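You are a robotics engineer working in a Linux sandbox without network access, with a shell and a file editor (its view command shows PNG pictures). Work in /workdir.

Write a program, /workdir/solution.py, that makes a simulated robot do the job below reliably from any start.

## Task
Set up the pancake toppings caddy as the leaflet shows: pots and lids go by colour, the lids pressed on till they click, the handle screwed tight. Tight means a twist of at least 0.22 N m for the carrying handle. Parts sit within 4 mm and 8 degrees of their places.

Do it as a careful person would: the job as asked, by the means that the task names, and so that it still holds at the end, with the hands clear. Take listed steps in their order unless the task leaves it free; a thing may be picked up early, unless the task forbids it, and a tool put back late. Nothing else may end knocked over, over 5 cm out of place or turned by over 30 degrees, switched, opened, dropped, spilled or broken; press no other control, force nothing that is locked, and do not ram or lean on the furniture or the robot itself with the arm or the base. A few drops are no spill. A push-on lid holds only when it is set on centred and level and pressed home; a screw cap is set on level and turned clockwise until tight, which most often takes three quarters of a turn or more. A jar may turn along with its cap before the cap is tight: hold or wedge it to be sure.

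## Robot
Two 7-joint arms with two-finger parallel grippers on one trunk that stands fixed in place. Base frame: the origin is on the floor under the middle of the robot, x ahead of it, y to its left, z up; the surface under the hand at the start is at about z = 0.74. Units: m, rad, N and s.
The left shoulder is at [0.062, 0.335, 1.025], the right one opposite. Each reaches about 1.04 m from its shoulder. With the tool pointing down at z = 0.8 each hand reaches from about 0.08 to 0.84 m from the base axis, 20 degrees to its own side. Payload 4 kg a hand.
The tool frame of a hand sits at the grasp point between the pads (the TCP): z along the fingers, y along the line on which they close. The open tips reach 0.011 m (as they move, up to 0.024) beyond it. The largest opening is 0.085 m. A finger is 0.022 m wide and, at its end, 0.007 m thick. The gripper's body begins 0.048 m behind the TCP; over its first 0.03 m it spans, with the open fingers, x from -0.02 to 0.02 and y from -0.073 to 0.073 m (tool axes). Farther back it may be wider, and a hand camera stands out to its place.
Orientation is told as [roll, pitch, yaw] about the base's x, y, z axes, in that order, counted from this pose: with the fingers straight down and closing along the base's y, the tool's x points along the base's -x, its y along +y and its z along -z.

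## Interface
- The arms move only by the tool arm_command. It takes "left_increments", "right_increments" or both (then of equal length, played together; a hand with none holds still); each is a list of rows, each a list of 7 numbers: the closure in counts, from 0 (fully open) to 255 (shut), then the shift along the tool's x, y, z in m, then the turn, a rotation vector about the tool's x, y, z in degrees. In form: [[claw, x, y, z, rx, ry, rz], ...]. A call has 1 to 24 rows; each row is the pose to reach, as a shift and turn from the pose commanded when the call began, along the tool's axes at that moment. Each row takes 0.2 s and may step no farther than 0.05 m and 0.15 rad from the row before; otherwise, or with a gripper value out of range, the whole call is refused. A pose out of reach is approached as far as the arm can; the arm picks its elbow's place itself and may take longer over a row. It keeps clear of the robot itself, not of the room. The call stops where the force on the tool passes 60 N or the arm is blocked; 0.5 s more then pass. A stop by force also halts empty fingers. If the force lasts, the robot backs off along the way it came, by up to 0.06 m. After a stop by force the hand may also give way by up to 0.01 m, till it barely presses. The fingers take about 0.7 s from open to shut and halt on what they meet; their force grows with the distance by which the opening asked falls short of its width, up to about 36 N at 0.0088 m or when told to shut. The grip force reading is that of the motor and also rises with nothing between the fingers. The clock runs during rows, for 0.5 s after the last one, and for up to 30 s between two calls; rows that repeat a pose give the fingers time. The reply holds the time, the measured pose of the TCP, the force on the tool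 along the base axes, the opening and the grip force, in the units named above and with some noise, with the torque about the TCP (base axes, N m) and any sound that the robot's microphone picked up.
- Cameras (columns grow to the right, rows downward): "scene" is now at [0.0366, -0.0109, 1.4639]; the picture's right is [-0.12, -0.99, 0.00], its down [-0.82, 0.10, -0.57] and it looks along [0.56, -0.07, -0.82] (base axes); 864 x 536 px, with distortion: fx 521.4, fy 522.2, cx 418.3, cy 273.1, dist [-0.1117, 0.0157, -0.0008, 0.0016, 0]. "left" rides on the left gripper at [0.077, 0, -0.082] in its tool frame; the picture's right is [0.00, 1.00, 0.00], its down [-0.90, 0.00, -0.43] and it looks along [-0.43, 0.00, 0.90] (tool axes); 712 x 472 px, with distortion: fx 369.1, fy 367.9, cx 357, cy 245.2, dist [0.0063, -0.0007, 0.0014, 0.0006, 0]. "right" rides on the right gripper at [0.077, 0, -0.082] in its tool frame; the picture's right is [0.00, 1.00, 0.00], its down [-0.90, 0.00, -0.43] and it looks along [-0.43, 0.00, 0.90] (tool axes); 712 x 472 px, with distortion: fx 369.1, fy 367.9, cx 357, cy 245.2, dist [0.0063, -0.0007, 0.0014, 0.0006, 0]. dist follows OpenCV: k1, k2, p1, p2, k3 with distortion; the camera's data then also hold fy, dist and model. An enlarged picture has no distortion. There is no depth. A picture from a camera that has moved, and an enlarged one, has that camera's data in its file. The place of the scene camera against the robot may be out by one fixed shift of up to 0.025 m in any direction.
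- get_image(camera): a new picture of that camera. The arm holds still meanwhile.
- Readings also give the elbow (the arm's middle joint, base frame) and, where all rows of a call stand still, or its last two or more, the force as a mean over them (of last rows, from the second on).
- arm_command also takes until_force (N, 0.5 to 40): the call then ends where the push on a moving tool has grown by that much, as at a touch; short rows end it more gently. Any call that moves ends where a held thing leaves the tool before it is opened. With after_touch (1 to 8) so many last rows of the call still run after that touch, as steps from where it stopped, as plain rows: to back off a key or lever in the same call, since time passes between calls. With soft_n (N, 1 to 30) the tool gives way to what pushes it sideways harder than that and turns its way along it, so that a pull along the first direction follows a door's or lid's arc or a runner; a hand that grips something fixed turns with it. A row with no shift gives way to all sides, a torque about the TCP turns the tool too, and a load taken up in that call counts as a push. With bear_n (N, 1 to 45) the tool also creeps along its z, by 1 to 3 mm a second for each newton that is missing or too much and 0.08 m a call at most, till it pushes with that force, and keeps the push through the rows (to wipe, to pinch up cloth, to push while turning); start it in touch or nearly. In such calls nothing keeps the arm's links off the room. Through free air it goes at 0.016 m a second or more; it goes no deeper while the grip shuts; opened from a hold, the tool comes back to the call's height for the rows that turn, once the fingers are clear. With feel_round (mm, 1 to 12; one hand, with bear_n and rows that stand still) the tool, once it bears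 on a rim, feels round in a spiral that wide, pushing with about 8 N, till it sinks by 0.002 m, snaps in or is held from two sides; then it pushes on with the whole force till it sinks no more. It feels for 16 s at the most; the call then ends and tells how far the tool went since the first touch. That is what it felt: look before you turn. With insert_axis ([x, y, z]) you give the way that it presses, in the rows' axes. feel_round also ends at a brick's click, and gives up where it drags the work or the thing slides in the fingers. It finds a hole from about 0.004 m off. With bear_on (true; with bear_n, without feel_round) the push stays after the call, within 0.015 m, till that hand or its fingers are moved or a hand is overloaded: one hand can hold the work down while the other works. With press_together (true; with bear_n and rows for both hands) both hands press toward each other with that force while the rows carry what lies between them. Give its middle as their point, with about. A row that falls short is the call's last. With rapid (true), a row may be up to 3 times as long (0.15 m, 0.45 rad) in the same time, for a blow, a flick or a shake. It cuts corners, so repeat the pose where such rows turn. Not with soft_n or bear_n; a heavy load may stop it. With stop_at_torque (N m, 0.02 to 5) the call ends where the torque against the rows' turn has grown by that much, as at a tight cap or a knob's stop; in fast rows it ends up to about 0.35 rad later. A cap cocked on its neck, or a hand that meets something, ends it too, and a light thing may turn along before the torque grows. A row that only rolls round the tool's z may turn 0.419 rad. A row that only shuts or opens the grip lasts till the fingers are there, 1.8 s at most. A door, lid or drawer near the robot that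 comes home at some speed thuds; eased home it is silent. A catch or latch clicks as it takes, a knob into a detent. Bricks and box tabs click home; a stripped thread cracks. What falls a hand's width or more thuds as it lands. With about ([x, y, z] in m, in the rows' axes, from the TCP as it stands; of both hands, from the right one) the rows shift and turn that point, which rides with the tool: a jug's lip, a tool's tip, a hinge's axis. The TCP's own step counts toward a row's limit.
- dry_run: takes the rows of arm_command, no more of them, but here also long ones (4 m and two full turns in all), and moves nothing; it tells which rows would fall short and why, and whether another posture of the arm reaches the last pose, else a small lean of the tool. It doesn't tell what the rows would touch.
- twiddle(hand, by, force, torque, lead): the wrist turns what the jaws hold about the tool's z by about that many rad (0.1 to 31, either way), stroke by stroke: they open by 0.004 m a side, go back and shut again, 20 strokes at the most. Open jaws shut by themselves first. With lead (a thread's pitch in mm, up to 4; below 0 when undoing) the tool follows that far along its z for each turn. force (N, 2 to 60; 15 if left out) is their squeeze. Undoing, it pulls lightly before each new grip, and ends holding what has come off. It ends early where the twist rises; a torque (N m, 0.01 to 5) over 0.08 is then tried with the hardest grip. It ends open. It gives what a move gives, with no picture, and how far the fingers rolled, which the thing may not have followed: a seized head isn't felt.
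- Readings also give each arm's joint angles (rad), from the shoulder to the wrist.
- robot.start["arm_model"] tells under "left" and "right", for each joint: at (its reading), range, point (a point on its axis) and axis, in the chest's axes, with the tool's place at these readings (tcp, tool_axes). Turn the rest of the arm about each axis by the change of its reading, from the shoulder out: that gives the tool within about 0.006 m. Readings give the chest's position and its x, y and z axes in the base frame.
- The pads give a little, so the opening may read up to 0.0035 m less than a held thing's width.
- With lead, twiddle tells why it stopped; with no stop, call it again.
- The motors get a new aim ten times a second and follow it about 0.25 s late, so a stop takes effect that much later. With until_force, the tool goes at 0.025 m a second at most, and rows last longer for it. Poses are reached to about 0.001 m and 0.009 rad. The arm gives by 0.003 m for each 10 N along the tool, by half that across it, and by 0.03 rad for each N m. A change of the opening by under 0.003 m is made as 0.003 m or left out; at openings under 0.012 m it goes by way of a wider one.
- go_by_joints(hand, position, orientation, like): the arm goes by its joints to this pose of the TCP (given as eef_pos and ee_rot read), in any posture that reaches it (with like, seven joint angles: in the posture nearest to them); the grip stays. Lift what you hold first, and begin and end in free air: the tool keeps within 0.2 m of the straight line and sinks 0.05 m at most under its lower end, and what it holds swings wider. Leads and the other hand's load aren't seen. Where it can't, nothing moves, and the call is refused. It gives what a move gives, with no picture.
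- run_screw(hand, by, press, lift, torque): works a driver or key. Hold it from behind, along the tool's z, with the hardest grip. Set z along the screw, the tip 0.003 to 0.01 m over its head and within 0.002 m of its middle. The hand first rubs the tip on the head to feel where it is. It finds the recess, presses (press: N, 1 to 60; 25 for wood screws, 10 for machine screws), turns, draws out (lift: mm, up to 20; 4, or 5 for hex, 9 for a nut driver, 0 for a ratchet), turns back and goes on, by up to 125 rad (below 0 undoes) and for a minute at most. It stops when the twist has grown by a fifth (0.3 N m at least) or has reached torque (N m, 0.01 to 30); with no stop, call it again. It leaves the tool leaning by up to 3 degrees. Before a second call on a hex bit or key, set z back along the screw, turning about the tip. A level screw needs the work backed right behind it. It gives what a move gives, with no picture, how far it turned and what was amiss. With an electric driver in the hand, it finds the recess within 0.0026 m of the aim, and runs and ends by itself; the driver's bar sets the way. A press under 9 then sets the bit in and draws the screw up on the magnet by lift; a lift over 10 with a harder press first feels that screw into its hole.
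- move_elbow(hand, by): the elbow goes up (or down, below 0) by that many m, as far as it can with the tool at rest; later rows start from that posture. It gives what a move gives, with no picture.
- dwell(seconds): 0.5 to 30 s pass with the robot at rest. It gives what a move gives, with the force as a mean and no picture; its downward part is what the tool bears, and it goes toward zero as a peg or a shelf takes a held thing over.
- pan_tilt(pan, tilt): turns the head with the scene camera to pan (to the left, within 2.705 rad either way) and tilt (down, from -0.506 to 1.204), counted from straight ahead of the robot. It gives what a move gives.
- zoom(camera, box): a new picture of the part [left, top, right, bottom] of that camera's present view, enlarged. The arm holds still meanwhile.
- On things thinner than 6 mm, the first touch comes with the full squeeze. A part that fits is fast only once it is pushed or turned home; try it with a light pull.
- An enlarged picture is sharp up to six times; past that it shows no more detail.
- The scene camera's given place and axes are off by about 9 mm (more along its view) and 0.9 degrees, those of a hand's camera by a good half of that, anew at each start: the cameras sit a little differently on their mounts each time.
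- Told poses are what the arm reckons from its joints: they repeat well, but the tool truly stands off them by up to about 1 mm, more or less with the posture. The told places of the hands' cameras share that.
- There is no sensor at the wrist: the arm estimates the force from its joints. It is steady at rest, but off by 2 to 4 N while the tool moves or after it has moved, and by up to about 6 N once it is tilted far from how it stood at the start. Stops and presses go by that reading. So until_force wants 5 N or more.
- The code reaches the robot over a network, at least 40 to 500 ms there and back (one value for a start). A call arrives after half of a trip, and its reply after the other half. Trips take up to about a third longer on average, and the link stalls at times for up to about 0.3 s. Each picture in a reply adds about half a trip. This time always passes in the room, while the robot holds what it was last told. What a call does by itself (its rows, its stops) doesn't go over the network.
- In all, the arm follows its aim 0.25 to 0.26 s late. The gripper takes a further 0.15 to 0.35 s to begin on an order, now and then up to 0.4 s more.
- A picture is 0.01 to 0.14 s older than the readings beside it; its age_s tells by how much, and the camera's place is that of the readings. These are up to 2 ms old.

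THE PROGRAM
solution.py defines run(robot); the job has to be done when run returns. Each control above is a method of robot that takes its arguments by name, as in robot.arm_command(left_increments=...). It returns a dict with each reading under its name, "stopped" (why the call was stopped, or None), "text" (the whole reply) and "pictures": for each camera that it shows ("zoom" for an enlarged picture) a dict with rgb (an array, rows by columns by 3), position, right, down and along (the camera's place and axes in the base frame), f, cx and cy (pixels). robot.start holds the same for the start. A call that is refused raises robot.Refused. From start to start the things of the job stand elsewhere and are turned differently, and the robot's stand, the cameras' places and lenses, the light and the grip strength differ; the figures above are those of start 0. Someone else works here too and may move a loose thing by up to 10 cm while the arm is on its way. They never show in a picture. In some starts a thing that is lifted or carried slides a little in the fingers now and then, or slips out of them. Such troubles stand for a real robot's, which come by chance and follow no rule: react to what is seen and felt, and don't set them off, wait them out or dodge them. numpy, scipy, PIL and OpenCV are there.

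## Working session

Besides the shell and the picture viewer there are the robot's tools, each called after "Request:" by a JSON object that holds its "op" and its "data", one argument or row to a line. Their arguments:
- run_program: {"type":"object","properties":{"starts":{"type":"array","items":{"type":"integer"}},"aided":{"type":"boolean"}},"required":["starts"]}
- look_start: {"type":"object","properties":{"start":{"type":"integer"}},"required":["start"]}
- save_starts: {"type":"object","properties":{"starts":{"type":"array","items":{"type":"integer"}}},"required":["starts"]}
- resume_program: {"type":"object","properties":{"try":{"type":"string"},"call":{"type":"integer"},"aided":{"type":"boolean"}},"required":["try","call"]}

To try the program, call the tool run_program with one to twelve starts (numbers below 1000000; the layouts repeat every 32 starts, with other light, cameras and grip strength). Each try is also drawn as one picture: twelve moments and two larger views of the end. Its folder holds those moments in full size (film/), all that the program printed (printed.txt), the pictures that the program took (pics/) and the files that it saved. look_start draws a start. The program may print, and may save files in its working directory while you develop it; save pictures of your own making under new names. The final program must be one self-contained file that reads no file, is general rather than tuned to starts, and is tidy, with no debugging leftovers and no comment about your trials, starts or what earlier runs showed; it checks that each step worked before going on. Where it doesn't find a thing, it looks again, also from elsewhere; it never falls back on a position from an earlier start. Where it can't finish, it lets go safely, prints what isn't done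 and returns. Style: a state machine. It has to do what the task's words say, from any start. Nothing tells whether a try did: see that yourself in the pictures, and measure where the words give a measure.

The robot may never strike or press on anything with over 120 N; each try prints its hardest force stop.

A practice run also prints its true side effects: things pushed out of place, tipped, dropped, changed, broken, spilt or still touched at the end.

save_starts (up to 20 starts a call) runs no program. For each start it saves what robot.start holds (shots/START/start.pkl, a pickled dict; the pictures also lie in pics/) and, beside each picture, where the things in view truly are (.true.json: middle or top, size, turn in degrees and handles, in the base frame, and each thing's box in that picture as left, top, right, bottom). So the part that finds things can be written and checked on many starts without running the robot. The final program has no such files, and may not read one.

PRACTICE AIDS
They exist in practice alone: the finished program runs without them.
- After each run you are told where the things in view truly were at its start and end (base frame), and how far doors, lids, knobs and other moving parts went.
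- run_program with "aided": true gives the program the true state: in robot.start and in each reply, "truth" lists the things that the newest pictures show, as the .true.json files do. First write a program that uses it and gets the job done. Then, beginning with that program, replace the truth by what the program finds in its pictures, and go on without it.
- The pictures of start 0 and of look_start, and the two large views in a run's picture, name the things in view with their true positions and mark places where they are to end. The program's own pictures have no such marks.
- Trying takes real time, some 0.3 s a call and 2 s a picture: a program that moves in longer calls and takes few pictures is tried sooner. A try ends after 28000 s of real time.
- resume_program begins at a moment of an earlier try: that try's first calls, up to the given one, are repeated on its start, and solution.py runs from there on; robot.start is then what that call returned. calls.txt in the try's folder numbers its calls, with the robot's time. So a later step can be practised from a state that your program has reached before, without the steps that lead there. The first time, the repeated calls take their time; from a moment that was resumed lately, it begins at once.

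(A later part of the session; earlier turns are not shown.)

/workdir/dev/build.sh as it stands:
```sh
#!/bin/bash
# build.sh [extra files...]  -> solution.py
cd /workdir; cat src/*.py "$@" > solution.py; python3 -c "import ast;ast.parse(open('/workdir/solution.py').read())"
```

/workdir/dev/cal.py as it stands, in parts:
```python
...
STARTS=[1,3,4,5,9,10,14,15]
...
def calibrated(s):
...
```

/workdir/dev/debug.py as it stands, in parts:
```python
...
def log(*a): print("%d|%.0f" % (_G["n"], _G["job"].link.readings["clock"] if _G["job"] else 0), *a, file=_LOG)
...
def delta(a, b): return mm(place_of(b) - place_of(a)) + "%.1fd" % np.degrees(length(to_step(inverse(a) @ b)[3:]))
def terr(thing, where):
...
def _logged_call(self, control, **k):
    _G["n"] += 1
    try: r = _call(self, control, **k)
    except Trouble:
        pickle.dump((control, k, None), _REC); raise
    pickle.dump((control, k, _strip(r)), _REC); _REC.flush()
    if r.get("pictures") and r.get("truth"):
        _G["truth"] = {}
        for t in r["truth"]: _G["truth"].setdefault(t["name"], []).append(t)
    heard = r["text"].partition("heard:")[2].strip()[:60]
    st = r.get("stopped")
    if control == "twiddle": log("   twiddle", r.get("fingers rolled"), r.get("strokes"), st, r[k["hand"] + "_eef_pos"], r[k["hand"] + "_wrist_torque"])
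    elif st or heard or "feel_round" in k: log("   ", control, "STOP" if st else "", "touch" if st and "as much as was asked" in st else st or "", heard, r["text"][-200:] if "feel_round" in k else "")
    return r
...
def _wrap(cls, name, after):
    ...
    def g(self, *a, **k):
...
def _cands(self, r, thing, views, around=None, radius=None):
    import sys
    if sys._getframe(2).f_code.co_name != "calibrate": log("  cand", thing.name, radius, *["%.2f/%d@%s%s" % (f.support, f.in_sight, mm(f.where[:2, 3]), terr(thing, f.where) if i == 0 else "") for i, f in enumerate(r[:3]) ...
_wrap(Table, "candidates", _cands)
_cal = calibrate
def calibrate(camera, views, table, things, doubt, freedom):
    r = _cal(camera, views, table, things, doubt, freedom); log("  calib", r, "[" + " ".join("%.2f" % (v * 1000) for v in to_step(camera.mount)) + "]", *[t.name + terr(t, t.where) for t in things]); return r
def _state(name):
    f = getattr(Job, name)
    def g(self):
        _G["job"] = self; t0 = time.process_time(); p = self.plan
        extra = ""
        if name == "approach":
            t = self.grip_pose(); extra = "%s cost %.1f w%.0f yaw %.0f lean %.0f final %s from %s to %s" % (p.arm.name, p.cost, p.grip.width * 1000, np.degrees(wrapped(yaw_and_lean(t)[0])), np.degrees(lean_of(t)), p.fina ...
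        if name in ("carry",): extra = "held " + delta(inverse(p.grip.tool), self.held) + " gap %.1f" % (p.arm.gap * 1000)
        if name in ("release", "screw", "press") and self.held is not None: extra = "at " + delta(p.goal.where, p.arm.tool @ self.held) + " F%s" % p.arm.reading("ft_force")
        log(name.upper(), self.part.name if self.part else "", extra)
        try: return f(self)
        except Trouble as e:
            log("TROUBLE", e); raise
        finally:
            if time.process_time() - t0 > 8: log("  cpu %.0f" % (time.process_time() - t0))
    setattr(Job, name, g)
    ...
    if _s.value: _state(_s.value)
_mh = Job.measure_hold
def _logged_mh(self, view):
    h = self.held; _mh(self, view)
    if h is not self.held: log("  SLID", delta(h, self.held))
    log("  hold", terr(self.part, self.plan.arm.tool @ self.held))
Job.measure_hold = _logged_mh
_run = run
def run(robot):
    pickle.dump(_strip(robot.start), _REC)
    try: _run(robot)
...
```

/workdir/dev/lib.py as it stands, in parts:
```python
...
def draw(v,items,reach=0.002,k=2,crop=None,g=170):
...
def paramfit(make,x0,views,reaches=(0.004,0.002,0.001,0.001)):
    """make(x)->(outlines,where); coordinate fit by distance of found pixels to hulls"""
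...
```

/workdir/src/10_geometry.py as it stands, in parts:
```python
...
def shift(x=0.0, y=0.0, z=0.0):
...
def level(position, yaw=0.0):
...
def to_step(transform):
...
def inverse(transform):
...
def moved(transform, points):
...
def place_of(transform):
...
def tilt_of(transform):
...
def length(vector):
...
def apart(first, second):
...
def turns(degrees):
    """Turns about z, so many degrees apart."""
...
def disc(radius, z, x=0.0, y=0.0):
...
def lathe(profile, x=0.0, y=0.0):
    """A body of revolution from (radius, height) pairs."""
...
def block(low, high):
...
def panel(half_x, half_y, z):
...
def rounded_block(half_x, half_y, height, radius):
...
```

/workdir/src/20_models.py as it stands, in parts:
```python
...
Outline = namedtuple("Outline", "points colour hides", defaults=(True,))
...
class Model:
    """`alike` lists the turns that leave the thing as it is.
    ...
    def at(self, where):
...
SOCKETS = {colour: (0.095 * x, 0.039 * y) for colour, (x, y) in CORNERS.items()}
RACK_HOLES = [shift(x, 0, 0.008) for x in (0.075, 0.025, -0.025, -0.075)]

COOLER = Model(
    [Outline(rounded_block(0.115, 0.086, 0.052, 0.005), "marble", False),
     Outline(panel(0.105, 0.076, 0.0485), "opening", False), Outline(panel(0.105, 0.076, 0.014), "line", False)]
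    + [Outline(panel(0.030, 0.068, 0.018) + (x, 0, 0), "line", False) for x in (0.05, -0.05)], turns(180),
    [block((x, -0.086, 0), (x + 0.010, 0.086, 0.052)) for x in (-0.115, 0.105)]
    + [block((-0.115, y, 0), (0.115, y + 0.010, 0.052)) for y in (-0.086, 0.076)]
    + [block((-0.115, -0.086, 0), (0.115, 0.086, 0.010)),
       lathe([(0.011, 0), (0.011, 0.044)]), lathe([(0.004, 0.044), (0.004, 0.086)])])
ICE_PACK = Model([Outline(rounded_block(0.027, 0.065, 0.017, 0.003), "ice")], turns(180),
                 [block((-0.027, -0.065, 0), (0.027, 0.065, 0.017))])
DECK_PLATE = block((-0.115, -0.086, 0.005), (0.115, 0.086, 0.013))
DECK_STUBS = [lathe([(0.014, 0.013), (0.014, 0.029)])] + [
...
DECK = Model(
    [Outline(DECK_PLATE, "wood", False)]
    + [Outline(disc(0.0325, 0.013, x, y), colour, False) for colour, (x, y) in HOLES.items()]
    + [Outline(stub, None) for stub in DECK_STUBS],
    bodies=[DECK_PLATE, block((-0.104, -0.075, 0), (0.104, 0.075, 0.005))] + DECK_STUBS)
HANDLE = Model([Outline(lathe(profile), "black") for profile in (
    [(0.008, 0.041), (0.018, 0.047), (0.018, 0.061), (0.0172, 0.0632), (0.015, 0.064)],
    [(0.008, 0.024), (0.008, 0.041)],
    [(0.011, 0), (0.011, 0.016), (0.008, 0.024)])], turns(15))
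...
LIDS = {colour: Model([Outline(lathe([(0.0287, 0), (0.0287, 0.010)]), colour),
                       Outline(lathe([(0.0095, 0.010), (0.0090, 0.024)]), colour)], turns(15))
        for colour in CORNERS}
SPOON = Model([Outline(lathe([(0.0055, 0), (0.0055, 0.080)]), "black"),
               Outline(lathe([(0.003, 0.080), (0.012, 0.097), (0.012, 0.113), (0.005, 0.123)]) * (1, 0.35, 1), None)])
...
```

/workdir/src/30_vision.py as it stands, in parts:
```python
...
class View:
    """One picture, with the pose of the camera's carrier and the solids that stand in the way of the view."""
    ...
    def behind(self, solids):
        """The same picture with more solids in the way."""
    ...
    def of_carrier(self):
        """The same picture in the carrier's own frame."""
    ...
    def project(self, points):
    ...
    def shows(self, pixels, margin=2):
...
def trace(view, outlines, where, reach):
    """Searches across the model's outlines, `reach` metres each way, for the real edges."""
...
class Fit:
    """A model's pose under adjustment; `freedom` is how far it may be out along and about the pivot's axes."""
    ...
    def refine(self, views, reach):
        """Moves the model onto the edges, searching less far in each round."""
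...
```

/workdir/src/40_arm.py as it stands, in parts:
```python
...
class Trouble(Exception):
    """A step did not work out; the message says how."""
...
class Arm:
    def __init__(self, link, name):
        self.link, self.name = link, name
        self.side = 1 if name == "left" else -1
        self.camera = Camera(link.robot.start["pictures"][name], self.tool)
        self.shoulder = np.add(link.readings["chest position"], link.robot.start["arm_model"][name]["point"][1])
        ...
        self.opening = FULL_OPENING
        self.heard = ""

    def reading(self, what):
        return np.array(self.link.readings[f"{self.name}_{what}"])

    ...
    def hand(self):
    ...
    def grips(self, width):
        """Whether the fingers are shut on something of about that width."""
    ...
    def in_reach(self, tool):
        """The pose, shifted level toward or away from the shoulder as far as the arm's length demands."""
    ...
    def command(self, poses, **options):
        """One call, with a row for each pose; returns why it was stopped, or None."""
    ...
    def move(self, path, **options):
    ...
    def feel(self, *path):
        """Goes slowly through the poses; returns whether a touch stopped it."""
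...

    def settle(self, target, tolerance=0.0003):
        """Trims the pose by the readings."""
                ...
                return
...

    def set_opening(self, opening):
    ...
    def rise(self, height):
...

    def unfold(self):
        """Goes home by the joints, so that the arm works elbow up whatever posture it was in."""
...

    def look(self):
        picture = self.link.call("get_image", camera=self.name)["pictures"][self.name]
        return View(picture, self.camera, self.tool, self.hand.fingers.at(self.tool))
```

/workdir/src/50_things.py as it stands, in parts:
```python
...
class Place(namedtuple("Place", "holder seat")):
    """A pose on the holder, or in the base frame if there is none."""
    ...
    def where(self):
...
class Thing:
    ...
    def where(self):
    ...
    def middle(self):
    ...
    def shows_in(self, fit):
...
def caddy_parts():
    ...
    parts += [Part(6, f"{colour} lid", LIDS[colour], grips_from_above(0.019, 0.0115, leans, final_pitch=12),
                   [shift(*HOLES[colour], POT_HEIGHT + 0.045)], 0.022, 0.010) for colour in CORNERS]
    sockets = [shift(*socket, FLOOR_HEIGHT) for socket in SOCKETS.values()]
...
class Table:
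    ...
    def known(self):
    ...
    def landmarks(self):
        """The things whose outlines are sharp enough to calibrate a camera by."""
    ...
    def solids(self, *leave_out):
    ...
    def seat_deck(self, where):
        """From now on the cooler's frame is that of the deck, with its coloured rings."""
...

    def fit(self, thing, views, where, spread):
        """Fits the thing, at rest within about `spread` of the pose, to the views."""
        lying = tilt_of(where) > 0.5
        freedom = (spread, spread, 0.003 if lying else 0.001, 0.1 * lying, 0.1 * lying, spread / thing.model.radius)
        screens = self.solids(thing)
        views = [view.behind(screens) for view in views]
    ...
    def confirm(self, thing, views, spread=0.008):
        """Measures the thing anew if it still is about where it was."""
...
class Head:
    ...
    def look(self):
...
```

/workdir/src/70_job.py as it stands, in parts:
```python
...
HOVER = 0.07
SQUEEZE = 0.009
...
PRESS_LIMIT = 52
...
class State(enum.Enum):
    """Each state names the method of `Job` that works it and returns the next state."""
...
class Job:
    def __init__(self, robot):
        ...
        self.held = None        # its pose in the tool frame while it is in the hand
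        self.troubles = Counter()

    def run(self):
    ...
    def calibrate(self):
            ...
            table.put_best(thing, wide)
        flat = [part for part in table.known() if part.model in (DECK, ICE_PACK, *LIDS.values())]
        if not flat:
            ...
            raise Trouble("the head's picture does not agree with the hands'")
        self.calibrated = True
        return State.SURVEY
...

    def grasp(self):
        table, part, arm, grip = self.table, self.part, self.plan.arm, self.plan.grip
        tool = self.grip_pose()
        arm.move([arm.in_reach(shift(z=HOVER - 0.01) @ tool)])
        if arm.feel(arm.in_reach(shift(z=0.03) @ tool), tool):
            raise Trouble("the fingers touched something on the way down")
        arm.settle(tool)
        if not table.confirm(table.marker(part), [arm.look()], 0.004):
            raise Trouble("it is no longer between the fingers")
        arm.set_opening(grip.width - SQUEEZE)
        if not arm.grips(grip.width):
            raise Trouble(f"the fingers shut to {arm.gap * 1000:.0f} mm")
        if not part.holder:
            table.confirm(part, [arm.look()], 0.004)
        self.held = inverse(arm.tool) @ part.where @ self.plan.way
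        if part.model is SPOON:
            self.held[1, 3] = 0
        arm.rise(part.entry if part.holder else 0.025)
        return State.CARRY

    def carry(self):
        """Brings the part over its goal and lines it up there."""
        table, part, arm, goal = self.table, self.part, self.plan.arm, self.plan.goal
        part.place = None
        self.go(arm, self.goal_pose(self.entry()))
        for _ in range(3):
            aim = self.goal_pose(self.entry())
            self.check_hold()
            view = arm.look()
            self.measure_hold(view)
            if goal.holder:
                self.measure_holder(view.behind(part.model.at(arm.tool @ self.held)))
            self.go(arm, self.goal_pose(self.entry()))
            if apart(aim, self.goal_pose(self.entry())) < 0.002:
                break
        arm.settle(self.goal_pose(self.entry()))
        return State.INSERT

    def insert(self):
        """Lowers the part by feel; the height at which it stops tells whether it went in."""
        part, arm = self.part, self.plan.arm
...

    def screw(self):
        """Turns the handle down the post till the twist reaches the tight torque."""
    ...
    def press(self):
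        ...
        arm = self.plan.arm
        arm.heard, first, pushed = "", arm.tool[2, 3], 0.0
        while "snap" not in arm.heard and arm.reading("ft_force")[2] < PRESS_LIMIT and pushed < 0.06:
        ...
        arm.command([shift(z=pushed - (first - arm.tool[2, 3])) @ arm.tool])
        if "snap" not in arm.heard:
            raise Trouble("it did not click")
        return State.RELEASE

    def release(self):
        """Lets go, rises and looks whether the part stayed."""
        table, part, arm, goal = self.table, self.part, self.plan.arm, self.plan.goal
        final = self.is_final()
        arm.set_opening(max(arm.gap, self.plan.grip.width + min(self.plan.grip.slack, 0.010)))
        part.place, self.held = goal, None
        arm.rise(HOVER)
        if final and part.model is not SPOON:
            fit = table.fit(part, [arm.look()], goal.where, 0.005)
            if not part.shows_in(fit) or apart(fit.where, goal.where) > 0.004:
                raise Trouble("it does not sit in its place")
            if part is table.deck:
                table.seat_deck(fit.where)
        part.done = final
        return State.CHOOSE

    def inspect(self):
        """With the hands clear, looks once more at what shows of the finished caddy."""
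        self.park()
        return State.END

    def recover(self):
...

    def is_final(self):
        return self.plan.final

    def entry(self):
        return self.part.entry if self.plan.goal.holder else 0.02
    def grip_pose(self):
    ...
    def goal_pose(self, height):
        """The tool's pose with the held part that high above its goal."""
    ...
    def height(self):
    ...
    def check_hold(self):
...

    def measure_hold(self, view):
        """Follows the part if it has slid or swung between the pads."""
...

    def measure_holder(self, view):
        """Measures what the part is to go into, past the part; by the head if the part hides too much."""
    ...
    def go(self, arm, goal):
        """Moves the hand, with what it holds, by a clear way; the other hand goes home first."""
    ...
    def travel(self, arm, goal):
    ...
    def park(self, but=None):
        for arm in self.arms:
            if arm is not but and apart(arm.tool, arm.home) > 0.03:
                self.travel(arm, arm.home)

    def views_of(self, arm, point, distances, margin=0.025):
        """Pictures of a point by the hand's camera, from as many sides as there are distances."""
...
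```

```bash
cd /workdir && python3 - <<'E'
p='src/20_models.py'; s=open(p).read()
a=s.index('COOLER = Model('); b=s.index('ICE_PACK = ')
s=s[:a]+'''COOLER = Model(
    [Outline(rounded_block(0.115, 0.086, 0.0515, 0.005), "marble", False),
     Outline(panel(0.1065, 0.078, 0.050), "opening", False),
     Outline(disc(0.011, 0.0505), "line", False), Outline(disc(0.003, 0.086), "line", False)]
    + [Outline(panel(0.0293 + ridge, 0.0672 + ridge, 0.0185) + (x, 0, 0), "line", False)
       for x in BAYS for ridge in (0, 0.0021)], turns(180),
    [block((x, -0.086, 0), (x + 0.010, 0.086, 0.052)) for x in (-0.115, 0.105)]
    + [block((-0.115, y, 0), (0.115, y + 0.010, 0.052)) for y in (-0.086, 0.076)]
    + [block((-0.115, -0.086, 0), (0.115, 0.086, 0.010)),
       lathe([(0.011, 0), (0.011, 0.044)]), lathe([(0.004, 0.044), (0.004, 0.086)])])
'''+s[b:]
s=s.replace('RACK_HOLES = [','BAYS = (0.05, -0.05)\nRACK_HOLES = [')
open(p,'w').write(s)
p='src/50_things.py'; s=open(p).read()
s=s.replace("for x in (0.05, -0.05)]","for x in BAYS]")
open(p,'w').write(s)
E
cat > dev/t32.py <<'E'
exec(open('/workdir/dev/cal.py').read())
rows={}
for s in STARTS:
    R=calibrated(s); T=R.table; wide=R.sets['head'][0]; zs=R.sets['head'][1:]
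    for th,z in zip(T.search_order,zs):
        f=T.fit(th,[wide],th.where@shift(.005,-.004),0.02); g=T.fit(th,[z],th.where@shift(.005,-.004),0.02)
        hv=[T.fit(th,[v],th.where,0.006) for k in R.sets if k!='head' for v in R.sets[k] if v.shows(v.project(th.middle),40)]; hv=[h for h in hv if h.in_sight>25]
        rows.setdefault(th.name,[]).append([f.support,apart(f.where,th.where)*1000,g.support,apart(g.where,th.where)*1000,[h.support for h in hv],[apart(h.where,th.where)*1000 for h in hv]])
for k,r in rows.items():
    a=np.array([x[:4] for x in r]); hs=sum((x[4] for x in r),[]) or [0]; he=sum((x[5] for x in r),[]) or [0]
    print('%-10s wide %.2f/%.2f e%.1f/%.1f  zoom %.2f/%.2f e%.1f/%.1f  hand n%d'%(k,a[:,0].min(),np.median(a[:,0]),np.median(a[:,1]),a[:,1].max(),a[:,2].min(),np.median(a[:,2]),np.median(a[:,3]),a[:,3].max(),len(hs)),np.round(np.percentile(hs,[0,10,50]),2),np.round(np.percentile(he,[50,90,100]),1))
E
python3 dev/t32.py
```

```text
leaflet    wide 0.82/0.89 e0.9/1.8  zoom 0.75/0.76 e1.4/3.4  hand n1 [0. 0. 0.] [0. 0. 0.]
deck       wide 0.81/0.91 e0.8/1.5  zoom 0.92/0.95 e1.7/2.9  hand n86 [0.8  0.87 0.99] [0.9 1.3 1.9]
spoon rack wide 0.91/0.95 e2.1/4.0  zoom 0.68/0.90 e1.9/25.1  hand n39 [0.72 0.81 0.94] [2.6 4.4 6.3]
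cooler     wide 0.66/0.72 e1.9/2.4  zoom 0.66/0.73 e1.9/6.4  hand n76 [0.55 0.65 0.81] [1.  2.2 3.9]
ice pack   wide 0.54/0.90 e1.0/5.4  zoom 0.00/0.78 e1.4/6.4  hand n70 [0.5  0.58 0.72] [1.6 3.4 5.9]
red lid    wide 0.96/1.00 e0.6/1.3  zoom 0.98/1.00 e1.4/2.0  hand n61 [0.8  0.89 0.97] [0.7 1.  1.8]
green lid  wide 0.96/1.00 e0.7/1.6  zoom 0.98/0.99 e1.8/2.1  hand n27 [0.8  0.89 0.96] [0.8 1.3 1.4]
yellow lid wide 0.96/1.00 e0.8/0.9  zoom 0.97/0.99 e1.8/2.1  hand n53 [0.84 0.92 0.96] [0.7 1.2 1.7]
blue lid   wide 0.73/0.82 e2.6/5.3  zoom 0.98/1.00 e1.4/3.4  hand n4 [0.69 0.72 0.85] [1.6 2.3 2.5]
handle     wide 0.13/0.95 e8.2/11.2  zoom 0.06/0.66 e7.3/16.6  hand n22 [0.38 0.59 0.74] [1.9 3.3 4.3]
red pot    wide 0.71/0.83 e1.1/1.6  zoom 0.59/0.77 e1.6/3.3  hand n30 [0.59 0.66 0.84] [0.8 1.4 2.2]
green pot  wide 0.75/0.83 e1.2/1.8  zoom 0.54/0.74 e1.1/3.6  hand n28 [0.61 0.66 0.73] [1.  2.  2.1]
yellow pot wide 0.67/0.75 e1.5/2.5  zoom 0.69/0.78 e1.1/1.6  hand n66 [0.48 0.61 0.81] [0.6 1.5 3.9]
blue pot   wide 0.50/0.52 e4.7/8.1  zoom 0.77/0.82 e1.2/3.1  hand n8 [0.53 0.54 0.62] [1.3 3.8 4.9]
```

```bash
cd /workdir && cat > dev/t33.py <<'E'
exec(open('/workdir/dev/cal.py').read())
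ims=[]
for s in STARTS:
    R=calibrated(s); T=R.table
    for th in T.parts[:2]:
        vs=[v.behind(T.solids(th)) for k in R.sets if k!='head' for v in R.sets[k] if v.shows(v.project(moved(th.where,th.model.points)),5).all()]
        vs=[v for v in vs if len(trace(v,th.model.outlines,th.where,0.002).found)>50]
        if len(vs)>=3:
            x=paramfit(lambda x:([Outline(rounded_block(x[0],x[1],x[2]-x[6],0.003)+(0,0,x[6]),'ice')],th.where@level((x[3],x[4],0),x[5])),[.027,.065,.017,0,0,0,0],vs,(0.003,0.0015)); print(s,len(vs),np.round(x*1000,1))
        if vs and len(ims)<6:
            v=min(vs,key=lambda v:apart(v.frame,th.where)); im=draw(v,[(th.model.outlines,th.where)],k=3,crop=10,g=200); k=min(460/im.shape[1],400/im.shape[0]); im=cv2.resize(im,None,fx=k,fy=k); ims.append(np.pad(im,((0,402-im.shape[0]),(0,462-im.shape[1]),(0,0))))
cv2.imwrite('/tmp/a.png',np.vstack([np.hstack(ims[:3]),np.hstack(ims[3:])]))
E
python3 dev/t33.py | paste - -
```

```text
n 272 mad mm 0.2778729061151959	1 3 [28.2 64.9 17.   3.4 -0.5 -7.7  6. ]
n 259 mad mm 0.28673122485306635	3 3 [26.5 64.1 18.8 -0.7 -1.7 -8.9  2.2]
n 367 mad mm 0.313044825733705	3 4 [26.7 64.2 17.6 -0.6 -0.4  0.1  2.3]
n 288 mad mm 0.3129352263987025	9 3 [25.8 64.8 16.4  1.7 -0.4  6.2 -1.3]
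n 187 mad mm 0.24518202132777223	10 3 [26.  64.4 18.8 -1.7 -0.5 -5.5  2.1]
n 332 mad mm 0.2615607757124989	14 4 [26.7 64.4 17.1 -0.1  0.3  2.   2.2]
n 423 mad mm 0.25941874394038794	15 6 [28.  64.8 16.1  0.2  1.  -3.7  3.1]
n 232 mad mm 0.33247788801845013	15 3 [26.6 64.4 16.5 -0.5  0.3  7.   0.2]
```

View /tmp/a.png

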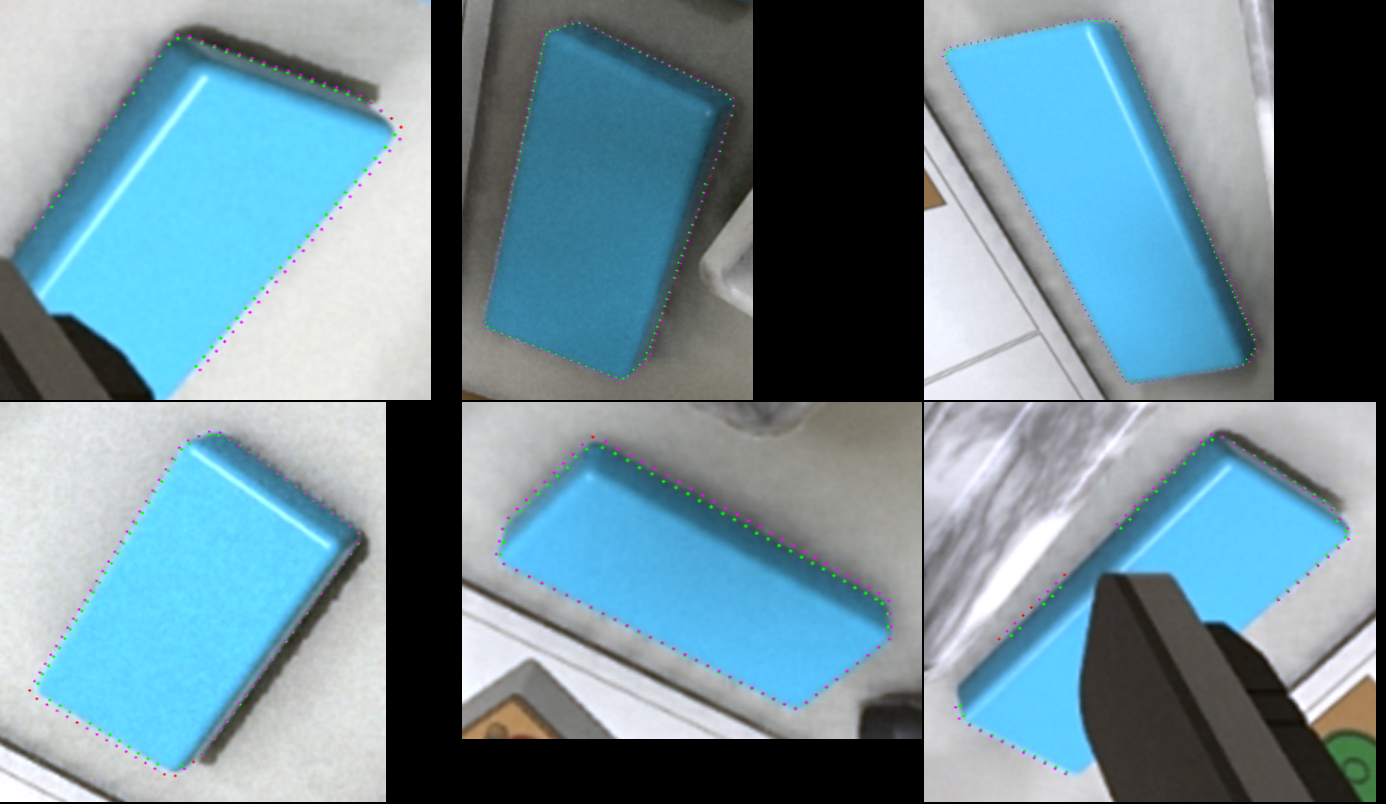

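```bash
cd /workdir && python3 - <<'E'
p='src/20_models.py'; s=open(p).read()
s=s.replace('rounded_block(0.027, 0.065, 0.017, 0.003), "ice")]','rounded_block(0.0267, 0.0646, 0.016, 0.003) + (0, 0, 0.001), "ice")]')
open(p,'w').write(s)

p='src/40_arm.py'; s=open(p).read()
s=s.replace('''    def settle(self, target''','''    def lean(self, depth, until=lambda: True):
        """Presses down by aiming lower, `depth` at a time, then eases off; returns how far the tool really sank."""
        first, aimed_lower = self.tool[2, 3], 0.0
        while aimed_lower == 0 or not until() and aimed_lower < 0.06:
            if self.command([shift(z=-depth) @ self.tool] * 2):
                return first - self.tool[2, 3]
            aimed_lower += depth
        sunk = first - self.tool[2, 3]
        self.command([shift(z=(aimed_lower - sunk) * share) @ self.tool for share in (0.5, 1)])
        return sunk

    def settle(self, target''')
s=s.replace('''    def unfold(self):''','''    def is_contorted(self):
        """Whether the joints have left the elbow-up posture that the plans count on."""
        _, _, swivel, _, roll, bend, _ = self.reading("joint angles")
        return bend < 0 or abs(roll) > 2

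    def unfold(self):''').replace("_, _, swivel, _, roll, bend, _ = self.reading(\"joint angles\")","roll, bend = self.reading(\"joint angles\")[4:6]")
open(p,'w').write(s)

p='src/50_things.py'; s=open(p).read()
s=s.replace('''    def fit(self, thing, views, where, spread):
        """Fits the thing, at rest within about `spread` of the pose, to the views."""
        lying = tilt_of(where) > 0.5
        freedom = (spread, spread, 0.003 if lying else 0.001, 0.1 * lying, 0.1 * lying, spread / thing.model.radius)
''','''    def fit(self, thing, views, where, spread):
        """Fits the thing, at rest within about `spread` of the pose, to the views."""
        lying = tilt_of(where) > 0.5
        freedom = (spread, spread, 0.003 * lying, 0.1 * lying, 0.1 * lying, spread / thing.model.radius)
''')
s=s.replace("0.022, 0.010) for colour","0.022, 0.006) for colour")
open(p,'w').write(s)

p='src/70_job.py'; s=open(p).read()
a=s.index('        flat = [part for part in table.known()'); b=s.index('        self.calibrated = True')
s=s[:a]+'''        seen, measured = {thing: thing.where for thing in table.landmarks()}, []
        if not seen:
            raise Trouble("nothing is in sight")
        for arm in self.arms:
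            target = min(seen, key=lambda part: length(part.middle[:2] - (0.5, 0.28 * arm.side)) - part.model.radius)
            measured += calibrate_hand(arm, self.views_of(arm, target.middle, (0.34, 0.32, 0.29, 0.27, 0.26), 0.06), table)
        calibrate_head(wide, table, {thing: seen[thing] for thing in measured})
'''+s[b:]
a=s.index('    def grasp(self):'); b=s.index('    def screw(self):')
s=s[:a]+'''    def grasp(self):
        table, part, arm, grip = self.table, self.part, self.plan.arm, self.plan.grip
        tool, marker, from_above = self.grip_pose(), table.marker(part), arm.view
        arm.move([arm.in_reach(shift(z=HOVER - 0.01) @ tool)])
        if arm.feel(arm.in_reach(shift(z=0.03) @ tool), tool):
            raise Trouble("the fingers touched something on the way down")
        arm.settle(tool)
        if not table.confirm(marker, [arm.look()], 0.004):
            raise Trouble("it is no longer between the fingers")
        table.confirm(marker, [from_above, arm.view], 0.002)
        arm.set_opening(grip.width - SQUEEZE)
        if not arm.grips(grip.width):
            raise Trouble(f"the fingers shut to {arm.gap * 1000:.0f} mm")
        # The pads centre the part and square it up; only its place along them is taken from the pictures.
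        along, _, depth = place_of(inverse(arm.tool) @ self.grip_pose())
        self.held = shift(along, 0, depth) @ inverse(grip.tool)
        self.held_as_seen = self.seen_in_hand(self.held).where
        arm.rise(part.entry if part.holder else 0.025)
        return State.CARRY

    def carry(self):
        """Brings the part over its goal and lines it up there."""
        part, arm, goal = self.part, self.plan.arm, self.plan.goal
        part.place = None
        self.go(arm, self.goal_pose(self.entry()))
        for _ in range(3):
            aim = self.goal_pose(self.entry())
            self.check_hold()
            self.measure_hold()
            if goal.holder:
                self.measure_holder(arm.view.behind(part.model.at(arm.tool @ self.held)))
            self.go(arm, self.goal_pose(self.entry()))
            if apart(aim, self.goal_pose(self.entry())) < 0.002:
                break
        arm.settle(self.goal_pose(self.entry()))
        return State.INSERT

    def insert(self):
        """Lowers the part by feel; the height at which it stops tells whether it went in."""
        part, arm, seated = self.part, self.plan.arm, self.plan.goal.holder is not None
        for _ in range(3):
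            if not arm.feel(shift(z=-self.height() - 0.014) @ arm.tool):
                raise Trouble("it met nothing at its place")
            sunk = arm.lean(0.006 if seated else 0.004)
            self.check_hold()
            if self.height() < (part.play if seated else 0.008):
                if self.plan.final and part.model is HANDLE:
                    return State.SCREW
                return State.PRESS if self.plan.final and part.model in LIDS.values() else State.RELEASE
            if seated and sunk < 0.005:
                arm.command([arm.tool] * 2, bear_n=8, feel_round=3, insert_axis=(-arm.tool[2, :3]).tolist())
        raise Trouble(f"it stopped {self.height() * 1000:.0f} mm above its place")

'''+s[b:]
a=s.index('        arm.heard, first, pushed'); b=s.index('        if "snap" not in arm.heard:\n            raise')
s=s[:a]+'''        arm.heard = ""
        arm.lean(0.004, until=lambda: "snap" in arm.heard or arm.reading("ft_force")[2] > PRESS_LIMIT)
'''+s[b:]
a=s.index('    def release(self):'); b=s.index('    def inspect(self):')
s=s[:a]+'''    def release(self):
        """Lets go and rises; the pack and the deck, which can sit askew, are looked at as well."""
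        table, part, arm, goal = self.table, self.part, self.plan.arm, self.plan.goal
        arm.set_opening(max(arm.gap, self.plan.grip.width + min(self.plan.grip.slack, 0.010)))
        part.place, self.held = goal, None
        arm.rise(HOVER)
        if self.plan.final and part.model in (ICE_PACK, DECK):
            table.confirm(table.cooler, [arm.look()], 0.004) if part.model is ICE_PACK else arm.look()
            fit = table.fit(part, [arm.view], goal.where, 0.008)
            if not part.shows_in(fit):
                part.place = None
                raise Trouble("it is not in its place")
            if apart(fit.where, goal.where) > (0.003 if part.model is ICE_PACK else 0.01):
                part.place = Place(table.cooler, inverse(table.cooler.where) @ fit.where)
                raise Trouble("it sits askew")
            if part is table.deck:
                table.seat_deck(fit.where)
        part.done = self.plan.final
        return State.CHOOSE

'''+s[b:]
s=s.replace('''    def is_final(self):
        return self.plan.final

''','')
a=s.index('    def measure_hold(self, view):'); b=s.index('    def measure_holder(')
s=s[:a]+'''    def seen_in_hand(self, guess):
        """The part's pose in the tool frame, as it shows in a new picture."""
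        arm = self.plan.arm
        view = arm.look().of_carrier().behind(arm.hand.fingers.solids)
        spin = 0.05 if self.part.model is DECK else 0
        return Fit(self.part.model, guess, (0.004, 0, 0.004, 0, 0.05, spin), np.eye(4)).refine([view], 0.008)

    def measure_hold(self):
        """Follows the part if it has slid or swung between the pads since it was last seen there."""
        fit = self.seen_in_hand(self.held_as_seen)
        slide = fit.where @ inverse(self.held_as_seen)
        points = moved(self.held, self.part.model.points)
        if self.part.model is not SPOON and self.part.shows_in(fit) and abs(moved(slide, points) - points).max() > 0.0015:
            self.held, self.held_as_seen = slide @ self.held, fit.where

'''+s[b:]
s=s.replace('''        self.troubles = Counter()
''','''        self.held_as_seen = None
        self.troubles = Counter()
''',1)
s=s.replace('''            if arm is not but and apart(arm.tool, arm.home) > 0.03:
                self.travel(arm, arm.home)''','''            if arm is not but and apart(arm.tool, arm.home) > 0.03:
                self.travel(arm, arm.home)
            if arm is not but and arm.is_contorted():
                arm.unfold()''')
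open(p,'w').write(s)

p='src/40_arm.py'; s=open(p).read()
s=s.replace('''        return View(picture, self.camera, self.tool, self.hand.fingers.at(self.tool))''','''        self.view = View(picture, self.camera, self.tool, self.hand.fingers.at(self.tool))
        return self.view''').replace('''        self.heard = ""

    def reading''','''        self.heard = ""
        self.view = None

    def reading''')
open(p,'w').write(s)

p='dev/debug.py'; s=open(p).read()
a=s.index('_cal = calibrate'); b=s.index('def _state(name)')
s=s[:a]+'''def _mount(camera): return "[" + " ".join("%.2f" % (v * 1000) for v in to_step(camera.mount)) + "]"
_ch = calibrate_hand
def calibrate_hand(arm, views, table):
    r = _ch(arm, views, table); log("  calib True", _mount(arm.camera), *[t.name + terr(t, t.where) for t in r]); return r
_chd = calibrate_head
def calibrate_head(view, table, seen):
    _chd(view, table, seen); log("  calib True", _mount(view.camera))
'''+s[b:]
s=s.replace('co_name != "calibrate"','co_name != "calibrate_hand"')
a=s.index('_mh = Job.measure_hold'); b=s.index('_run = run')
s=s[:a]+'''_mh = Job.measure_hold
def _logged_mh(self):
    h = self.held; _mh(self)
    if h is not self.held: log("  SLID", delta(h, self.held))
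    log("  hold", terr(self.part, self.plan.arm.tool @ self.held))
Job.measure_hold = _logged_mh
_wrap(Job, "seen_in_hand", lambda self, r, guess: log("  inhand %.2f/%d" % (r.support, r.in_sight), delta(guess, r.where)))
_wrap(Arm, "lean", lambda self, r, *a, **k: log("  lean sank %.1f" % (r * 1000), "h %.1f" % (_G["job"].height() * 1000) if _G["job"].held is not None else ""))
'''+s[b:]
s=s.replace('''r["text"][-200:] if "feel_round" in k else ""''','''r["text"].partition("first touch:")[2][:32].replace("\\n", " ") + r["text"][:0] if "feel_round" in k else ""''')
open(p,'w').write(s)
E
dev/build.sh dev/debug.py
```

```text
(no output)
```

Request:
{"op": "run_program", "data": {
  "starts": [1,6,10,4],
  "aided": true
}}

```text
start 1: the program ran to its end; ended at 1000 s after 564 calls; force stops 0; side effects: none; picture: runs/014_start1/film.png
truly, at the start (base frame, m): marble cooler middle [0.49, 0.01, 0.783], turned 69.0 degrees; ice pack middle [0.735, 0.08, 0.748], turned 0.0 degrees; ice pack middle [0.687, -0.074, 0.748], turned 170.0 degrees; sour cream pot middle [0.769, -0.29, 0.766], turned -69.0 degrees; apple sauce pot middle [0.549, -0.192, 0.766], turned -146.0 degrees; chives pot middle [0.698, -0.203, 0.766], turned -78.0 degrees; cranberry pot middle [0.647, -0.308, 0.766], turned -57.0 degrees; caddy deck middle [0.489, 0.353, 0.754], turned -174.0 degrees; topping spoon middle [0.73, 0.443, 0.809], turned -81.0 degrees; topping spoon middle [0.737, 0.394, 0.809], turned -81.0 degrees; topping spoon middle [0.745, 0.344, 0.809], turned -81.0 degrees; topping spoon middle [0.752, 0.295, 0.809], turned -81.0 degrees; blue pot lid middle [0.774, -0.427, 0.752], turned -23.0 degrees; yellow pot lid middle [0.468, -0.341,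 0.752], turned 170.0 degrees; green pot lid middle [0.496, -0.468, 0.752], turned -141.0 degrees; red pot lid middle [0.453, -0.198, 0.752], turned -100.0 degrees
truly, at the end (base frame, m): marble cooler middle [0.49, 0.01, 0.783], turned 69.0 degrees; ice pack middle [0.473, -0.037, 0.762], turned 69.0 degrees; sour cream pot middle [0.436, -0.021, 0.797], turned -32.0 degrees; apple sauce pot middle [0.472, 0.072, 0.797], turned -88.0 degrees; chives pot middle [0.508, -0.049, 0.797], turned -19.0 degrees; cranberry pot middle [0.545, 0.045, 0.797], turned -25.0 degrees; caddy deck middle [0.49, 0.011, 0.799], turned 69.0 degrees; topping spoon middle [0.419, -0.064, 0.815], turned 67.0 degrees; topping spoon middle [0.73, 0.443, 0.809], turned -81.0 degrees; topping spoon middle [0.744, 0.344, 0.809], turned -81.0 degrees; topping spoon middle [0.752, 0.295, 0.809], turned -81.0 degrees; blue pot lid middle [0.436, -0.021, 0.828], turned 23.0 degrees; yellow pot lid middle [0.472, 0.072, 0.828], turned -126.0 degrees; green pot lid middle [0.508, -0.049, 0.828], turned -69.0 degrees; red pot lid middle [0.545, 0.045, 0.828], turned -72.0 degrees; carrying handle middle [0.49, 0.01, 0.846], turned -113.0 degrees
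spoon: the spoon rack is not where it was
spoon: the spoon rack is not where it was
spoon: the spoon rack is not where it was
spoon: the deck is not where it was
spoon: the spoon rack is not where it was
spoon: the spoon rack is not where it was
spoon: the deck is not where it was
Not done: spoon, spoon, spoon

start 6: the program ran to its end; ended at 879 s after 534 calls; force stops 0; side effects: none; picture: runs/014_start6/film.png
truly, at the start (base frame, m): marble cooler middle [0.552, -0.034, 0.783], turned 9.0 degrees; ice pack middle [0.725, 0.096, 0.748], turned 0.0 degrees; ice pack middle [0.735, -0.08, 0.748], turned 0.0 degrees; sour cream pot middle [0.743, -0.289, 0.766], turned 86.0 degrees; apple sauce pot middle [0.635, -0.22, 0.766], turned -92.0 degrees; chives pot middle [0.724, -0.202, 0.766], turned -80.0 degrees; cranberry pot middle [0.627, -0.293, 0.766], turned -89.0 degrees; caddy deck middle [0.487, 0.25, 0.754], turned 108.0 degrees; topping spoon middle [0.731, 0.428, 0.809], turned -90.0 degrees; topping spoon middle [0.732, 0.378, 0.809], turned -90.0 degrees; topping spoon middle [0.732, 0.328, 0.809], turned -90.0 degrees; topping spoon middle [0.732, 0.278, 0.809], turned -90.0 degrees; blue pot lid middle [0.766, -0.464, 0.752], turned 91.0 degrees; yellow pot lid middle [0.439, -0.291, 0.752], turned -17.0 degrees; green pot lid middle [0.552, -0.435, 0.752], turned -59.0 degrees; red pot lid middle [0.552, -0.196, 0.752], turned -115.0 degrees
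truly, at the end (base frame, m): marble cooler middle [0.552, -0.034, 0.783], turned 9.0 degrees; ice pack middle [0.504, -0.04, 0.762], turned 9.0 degrees; sour cream pot middle [0.495, -0.002, 0.797], turned 73.0 degrees; apple sauce pot middle [0.595, 0.014, 0.797], turned -57.0 degrees; chives pot middle [0.508, -0.081, 0.797], turned -65.0 degrees; cranberry pot middle [0.606, -0.063, 0.797], turned -119.0 degrees; caddy deck middle [0.551, -0.033, 0.799], turned 9.0 degrees; topping spoon middle [0.731, 0.428, 0.809], turned -90.0 degrees; topping spoon middle [0.732, 0.378, 0.809], turned -90.0 degrees; topping spoon middle [0.732, 0.328, 0.809], turned -90.0 degrees; topping spoon middle [0.732, 0.278, 0.809], turned -90.0 degrees; blue pot lid middle [0.421, 0.12, 0.752], turned 141.0 degrees; yellow pot lid middle [0.595, 0.014, 0.828], turned 10.0 degrees; green pot lid middle [0.508, -0.081, 0.828], turned -14.0 degrees; red pot lid middle [0.606, -0.063, 0.828], turned -100.0 degrees; carrying handle middle [0.552, -0.034, 0.846], turned 148.0 degrees
blue lid: it is no longer between the fingers
blue lid: the deck is not where it was
blue lid: the deck is not where it was
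blue lid: the deck is not where it was
blue lid: the deck is not where it was
blue lid: the deck is not where it was
blue lid: the deck is not where it was
Not done: blue lid, spoon, spoon, spoon, spoon

start 10: the program ran to its end; ended at 1304 s after 562 calls; force stops 0; side effects: none; picture: runs/014_start10/film.png
truly, at the start (base frame, m): marble cooler middle [0.537, 0.06, 0.783], turned 175.0 degrees; ice pack middle [0.718, 0.183, 0.748], turned 13.0 degrees; ice pack middle [0.744, 0.019, 0.748], turned 3.0 degrees; sour cream pot middle [0.746, -0.262, 0.766], turned 82.0 degrees; apple sauce pot middle [0.556, -0.118, 0.766], turned -99.0 degrees; chives pot middle [0.686, -0.097, 0.766], turned 110.0 degrees; cranberry pot middle [0.685, -0.182, 0.766], turned 162.0 degrees; caddy deck middle [0.425, 0.379, 0.754], turned 69.0 degrees; topping spoon middle [0.694, 0.531, 0.809], turned -79.0 degrees; topping spoon middle [0.704, 0.482, 0.809], turned -79.0 degrees; topping spoon middle [0.714, 0.433, 0.809], turned -79.0 degrees; topping spoon middle [0.723, 0.384, 0.809], turned -79.0 degrees; blue pot lid middle [0.793, -0.371, 0.752], turned 122.0 degrees; yellow pot lid middle [0.355, -0.152, 0.752], turned -127.0 degrees; green pot lid middle [0.562, -0.275, 0.752], turned 76.0 degrees; red pot lid middle [0.449, -0.138, 0.752], turned 165.0 degrees
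truly, at the end (base frame, m): marble cooler middle [0.531, 0.059, 0.783], turned 173.0 degrees; ice pack middle [0.481, 0.064, 0.762], turned -7.0 degrees; sour cream pot middle [0.746, -0.262, 0.766], turned 82.0 degrees; apple sauce pot middle [0.585, 0.092, 0.797], turned -51.0 degrees; chives pot middle [0.578, -0.142, 0.766], turned 72.0 degrees; cranberry pot middle [0.576, 0.014, 0.797], turned 108.0 degrees; caddy deck middle [0.531, 0.058, 0.799], turned -7.0 degrees; topping spoon middle [0.694, 0.531, 0.809], turned -79.0 degrees; topping spoon middle [0.704, 0.482, 0.809], turned -79.0 degrees; topping spoon middle [0.714, 0.433, 0.809], turned -79.0 degrees; topping spoon middle [0.723, 0.384, 0.809], turned -79.0 degrees; blue pot lid middle [0.793, -0.371, 0.752], turned 122.0 degrees; yellow pot lid middle [0.355, -0.152, 0.752], turned -127.0 degrees; green pot lid middle [0.562, -0.275, 0.752], turned 76.0 degrees; red pot lid middle [0.449, -0.138, 0.752], turned 165.0 degrees; carrying handle middle [0.531, 0.059, 0.846], turned -2.0 degrees
yellow pot: it stopped 7 mm above its place
green pot: it stopped -6 mm above its place
green pot: it stopped -5 mm above its place
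green pot: right arm: stopped in row 4 (right hand): the held thing left the tool; the commanded pose is now the measured one
green pot: the cooler is nowhere to be seen
green pot: the cooler is nowhere to be seen
green pot: the cooler is nowhere to be seen
green pot: the cooler is nowhere to be seen
Not done: green pot, blue pot, red lid, green lid, yellow lid, blue lid, spoon, spoon, spoon, spoon

start 4: the program ran to its end; ended at 1386 s after 695 calls; force stops 0; side effects: none; picture: runs/014_start4/film.png
truly, at the start (base frame, m): marble cooler middle [0.384, -0.169, 0.783], turned 49.0 degrees; ice pack middle [0.69, -0.061, 0.748], turned 86.0 degrees; ice pack middle [0.696, -0.195, 0.748], turned 67.0 degrees; sour cream pot middle [0.774, -0.392, 0.766], turned -93.0 degrees; apple sauce pot middle [0.605, -0.306, 0.766], turned 68.0 degrees; chives pot middle [0.689, -0.366, 0.766], turned -77.0 degrees; cranberry pot middle [0.61, -0.398, 0.766], turned -91.0 degrees; caddy deck middle [0.479, 0.152, 0.754], turned 38.0 degrees; topping spoon middle [0.729, 0.304, 0.809], turned -92.0 degrees; topping spoon middle [0.727, 0.254, 0.809], turned -92.0 degrees; topping spoon middle [0.726, 0.204, 0.809], turned -92.0 degrees; topping spoon middle [0.724, 0.154, 0.809], turned -92.0 degrees; blue pot lid middle [0.798, -0.53, 0.752], turned 98.0 degrees; yellow pot lid middle [0.522, -0.464, 0.752], turned 86.0 degrees; green pot lid middle [0.533, -0.568, 0.752], turned -13.0 degrees; red pot lid middle [0.413, -0.402, 0.752], turned -149.0 degrees
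truly, at the end (base frame, m): marble cooler middle [0.384, -0.169, 0.783], turned 49.0 degrees; ice pack middle [0.352, -0.206, 0.762], turned 49.0 degrees; sour cream pot middle [0.322, -0.182, 0.797], turned 142.0 degrees; apple sauce pot middle [0.388, -0.107, 0.797], turned 122.0 degrees; chives pot middle [0.381, -0.233, 0.797], turned -1.0 degrees; cranberry pot middle [0.448, -0.157, 0.797], turned -77.0 degrees; caddy deck middle [0.385, -0.17, 0.799], turned 49.0 degrees; topping spoon middle [0.729, 0.304, 0.809], turned -92.0 degrees; topping spoon middle [0.727, 0.254, 0.809], turned -92.0 degrees; topping spoon middle [0.726, 0.204, 0.809], turned -92.0 degrees; topping spoon middle [0.724, 0.154, 0.809], turned -92.0 degrees; blue pot lid middle [0.798, -0.53, 0.752], turned 98.0 degrees; yellow pot lid middle [0.388, -0.107, 0.828], turned 135.0 degrees; green pot lid middle [0.381, -0.233, 0.828], turned 47.0 degrees; red pot lid middle [0.448, -0.157, 0.828], turned -125.0 degrees; carrying handle middle [0.384, -0.169, 0.846], turned -151.0 degrees
handle: it stopped 10 mm above its place
handle: it stopped 9 mm above its place
green lid: it slipped out of the fingers
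green lid: the green lid is nowhere to be seen
green lid: the green lid is nowhere to be seen
green lid: the green lid is nowhere to be seen
green lid: the green lid is nowhere to be seen
green lid: the green lid is nowhere to be seen
green lid: the green lid is nowhere to be seen
Not done: green lid, blue lid, spoon, spoon, spoon, spoon
```

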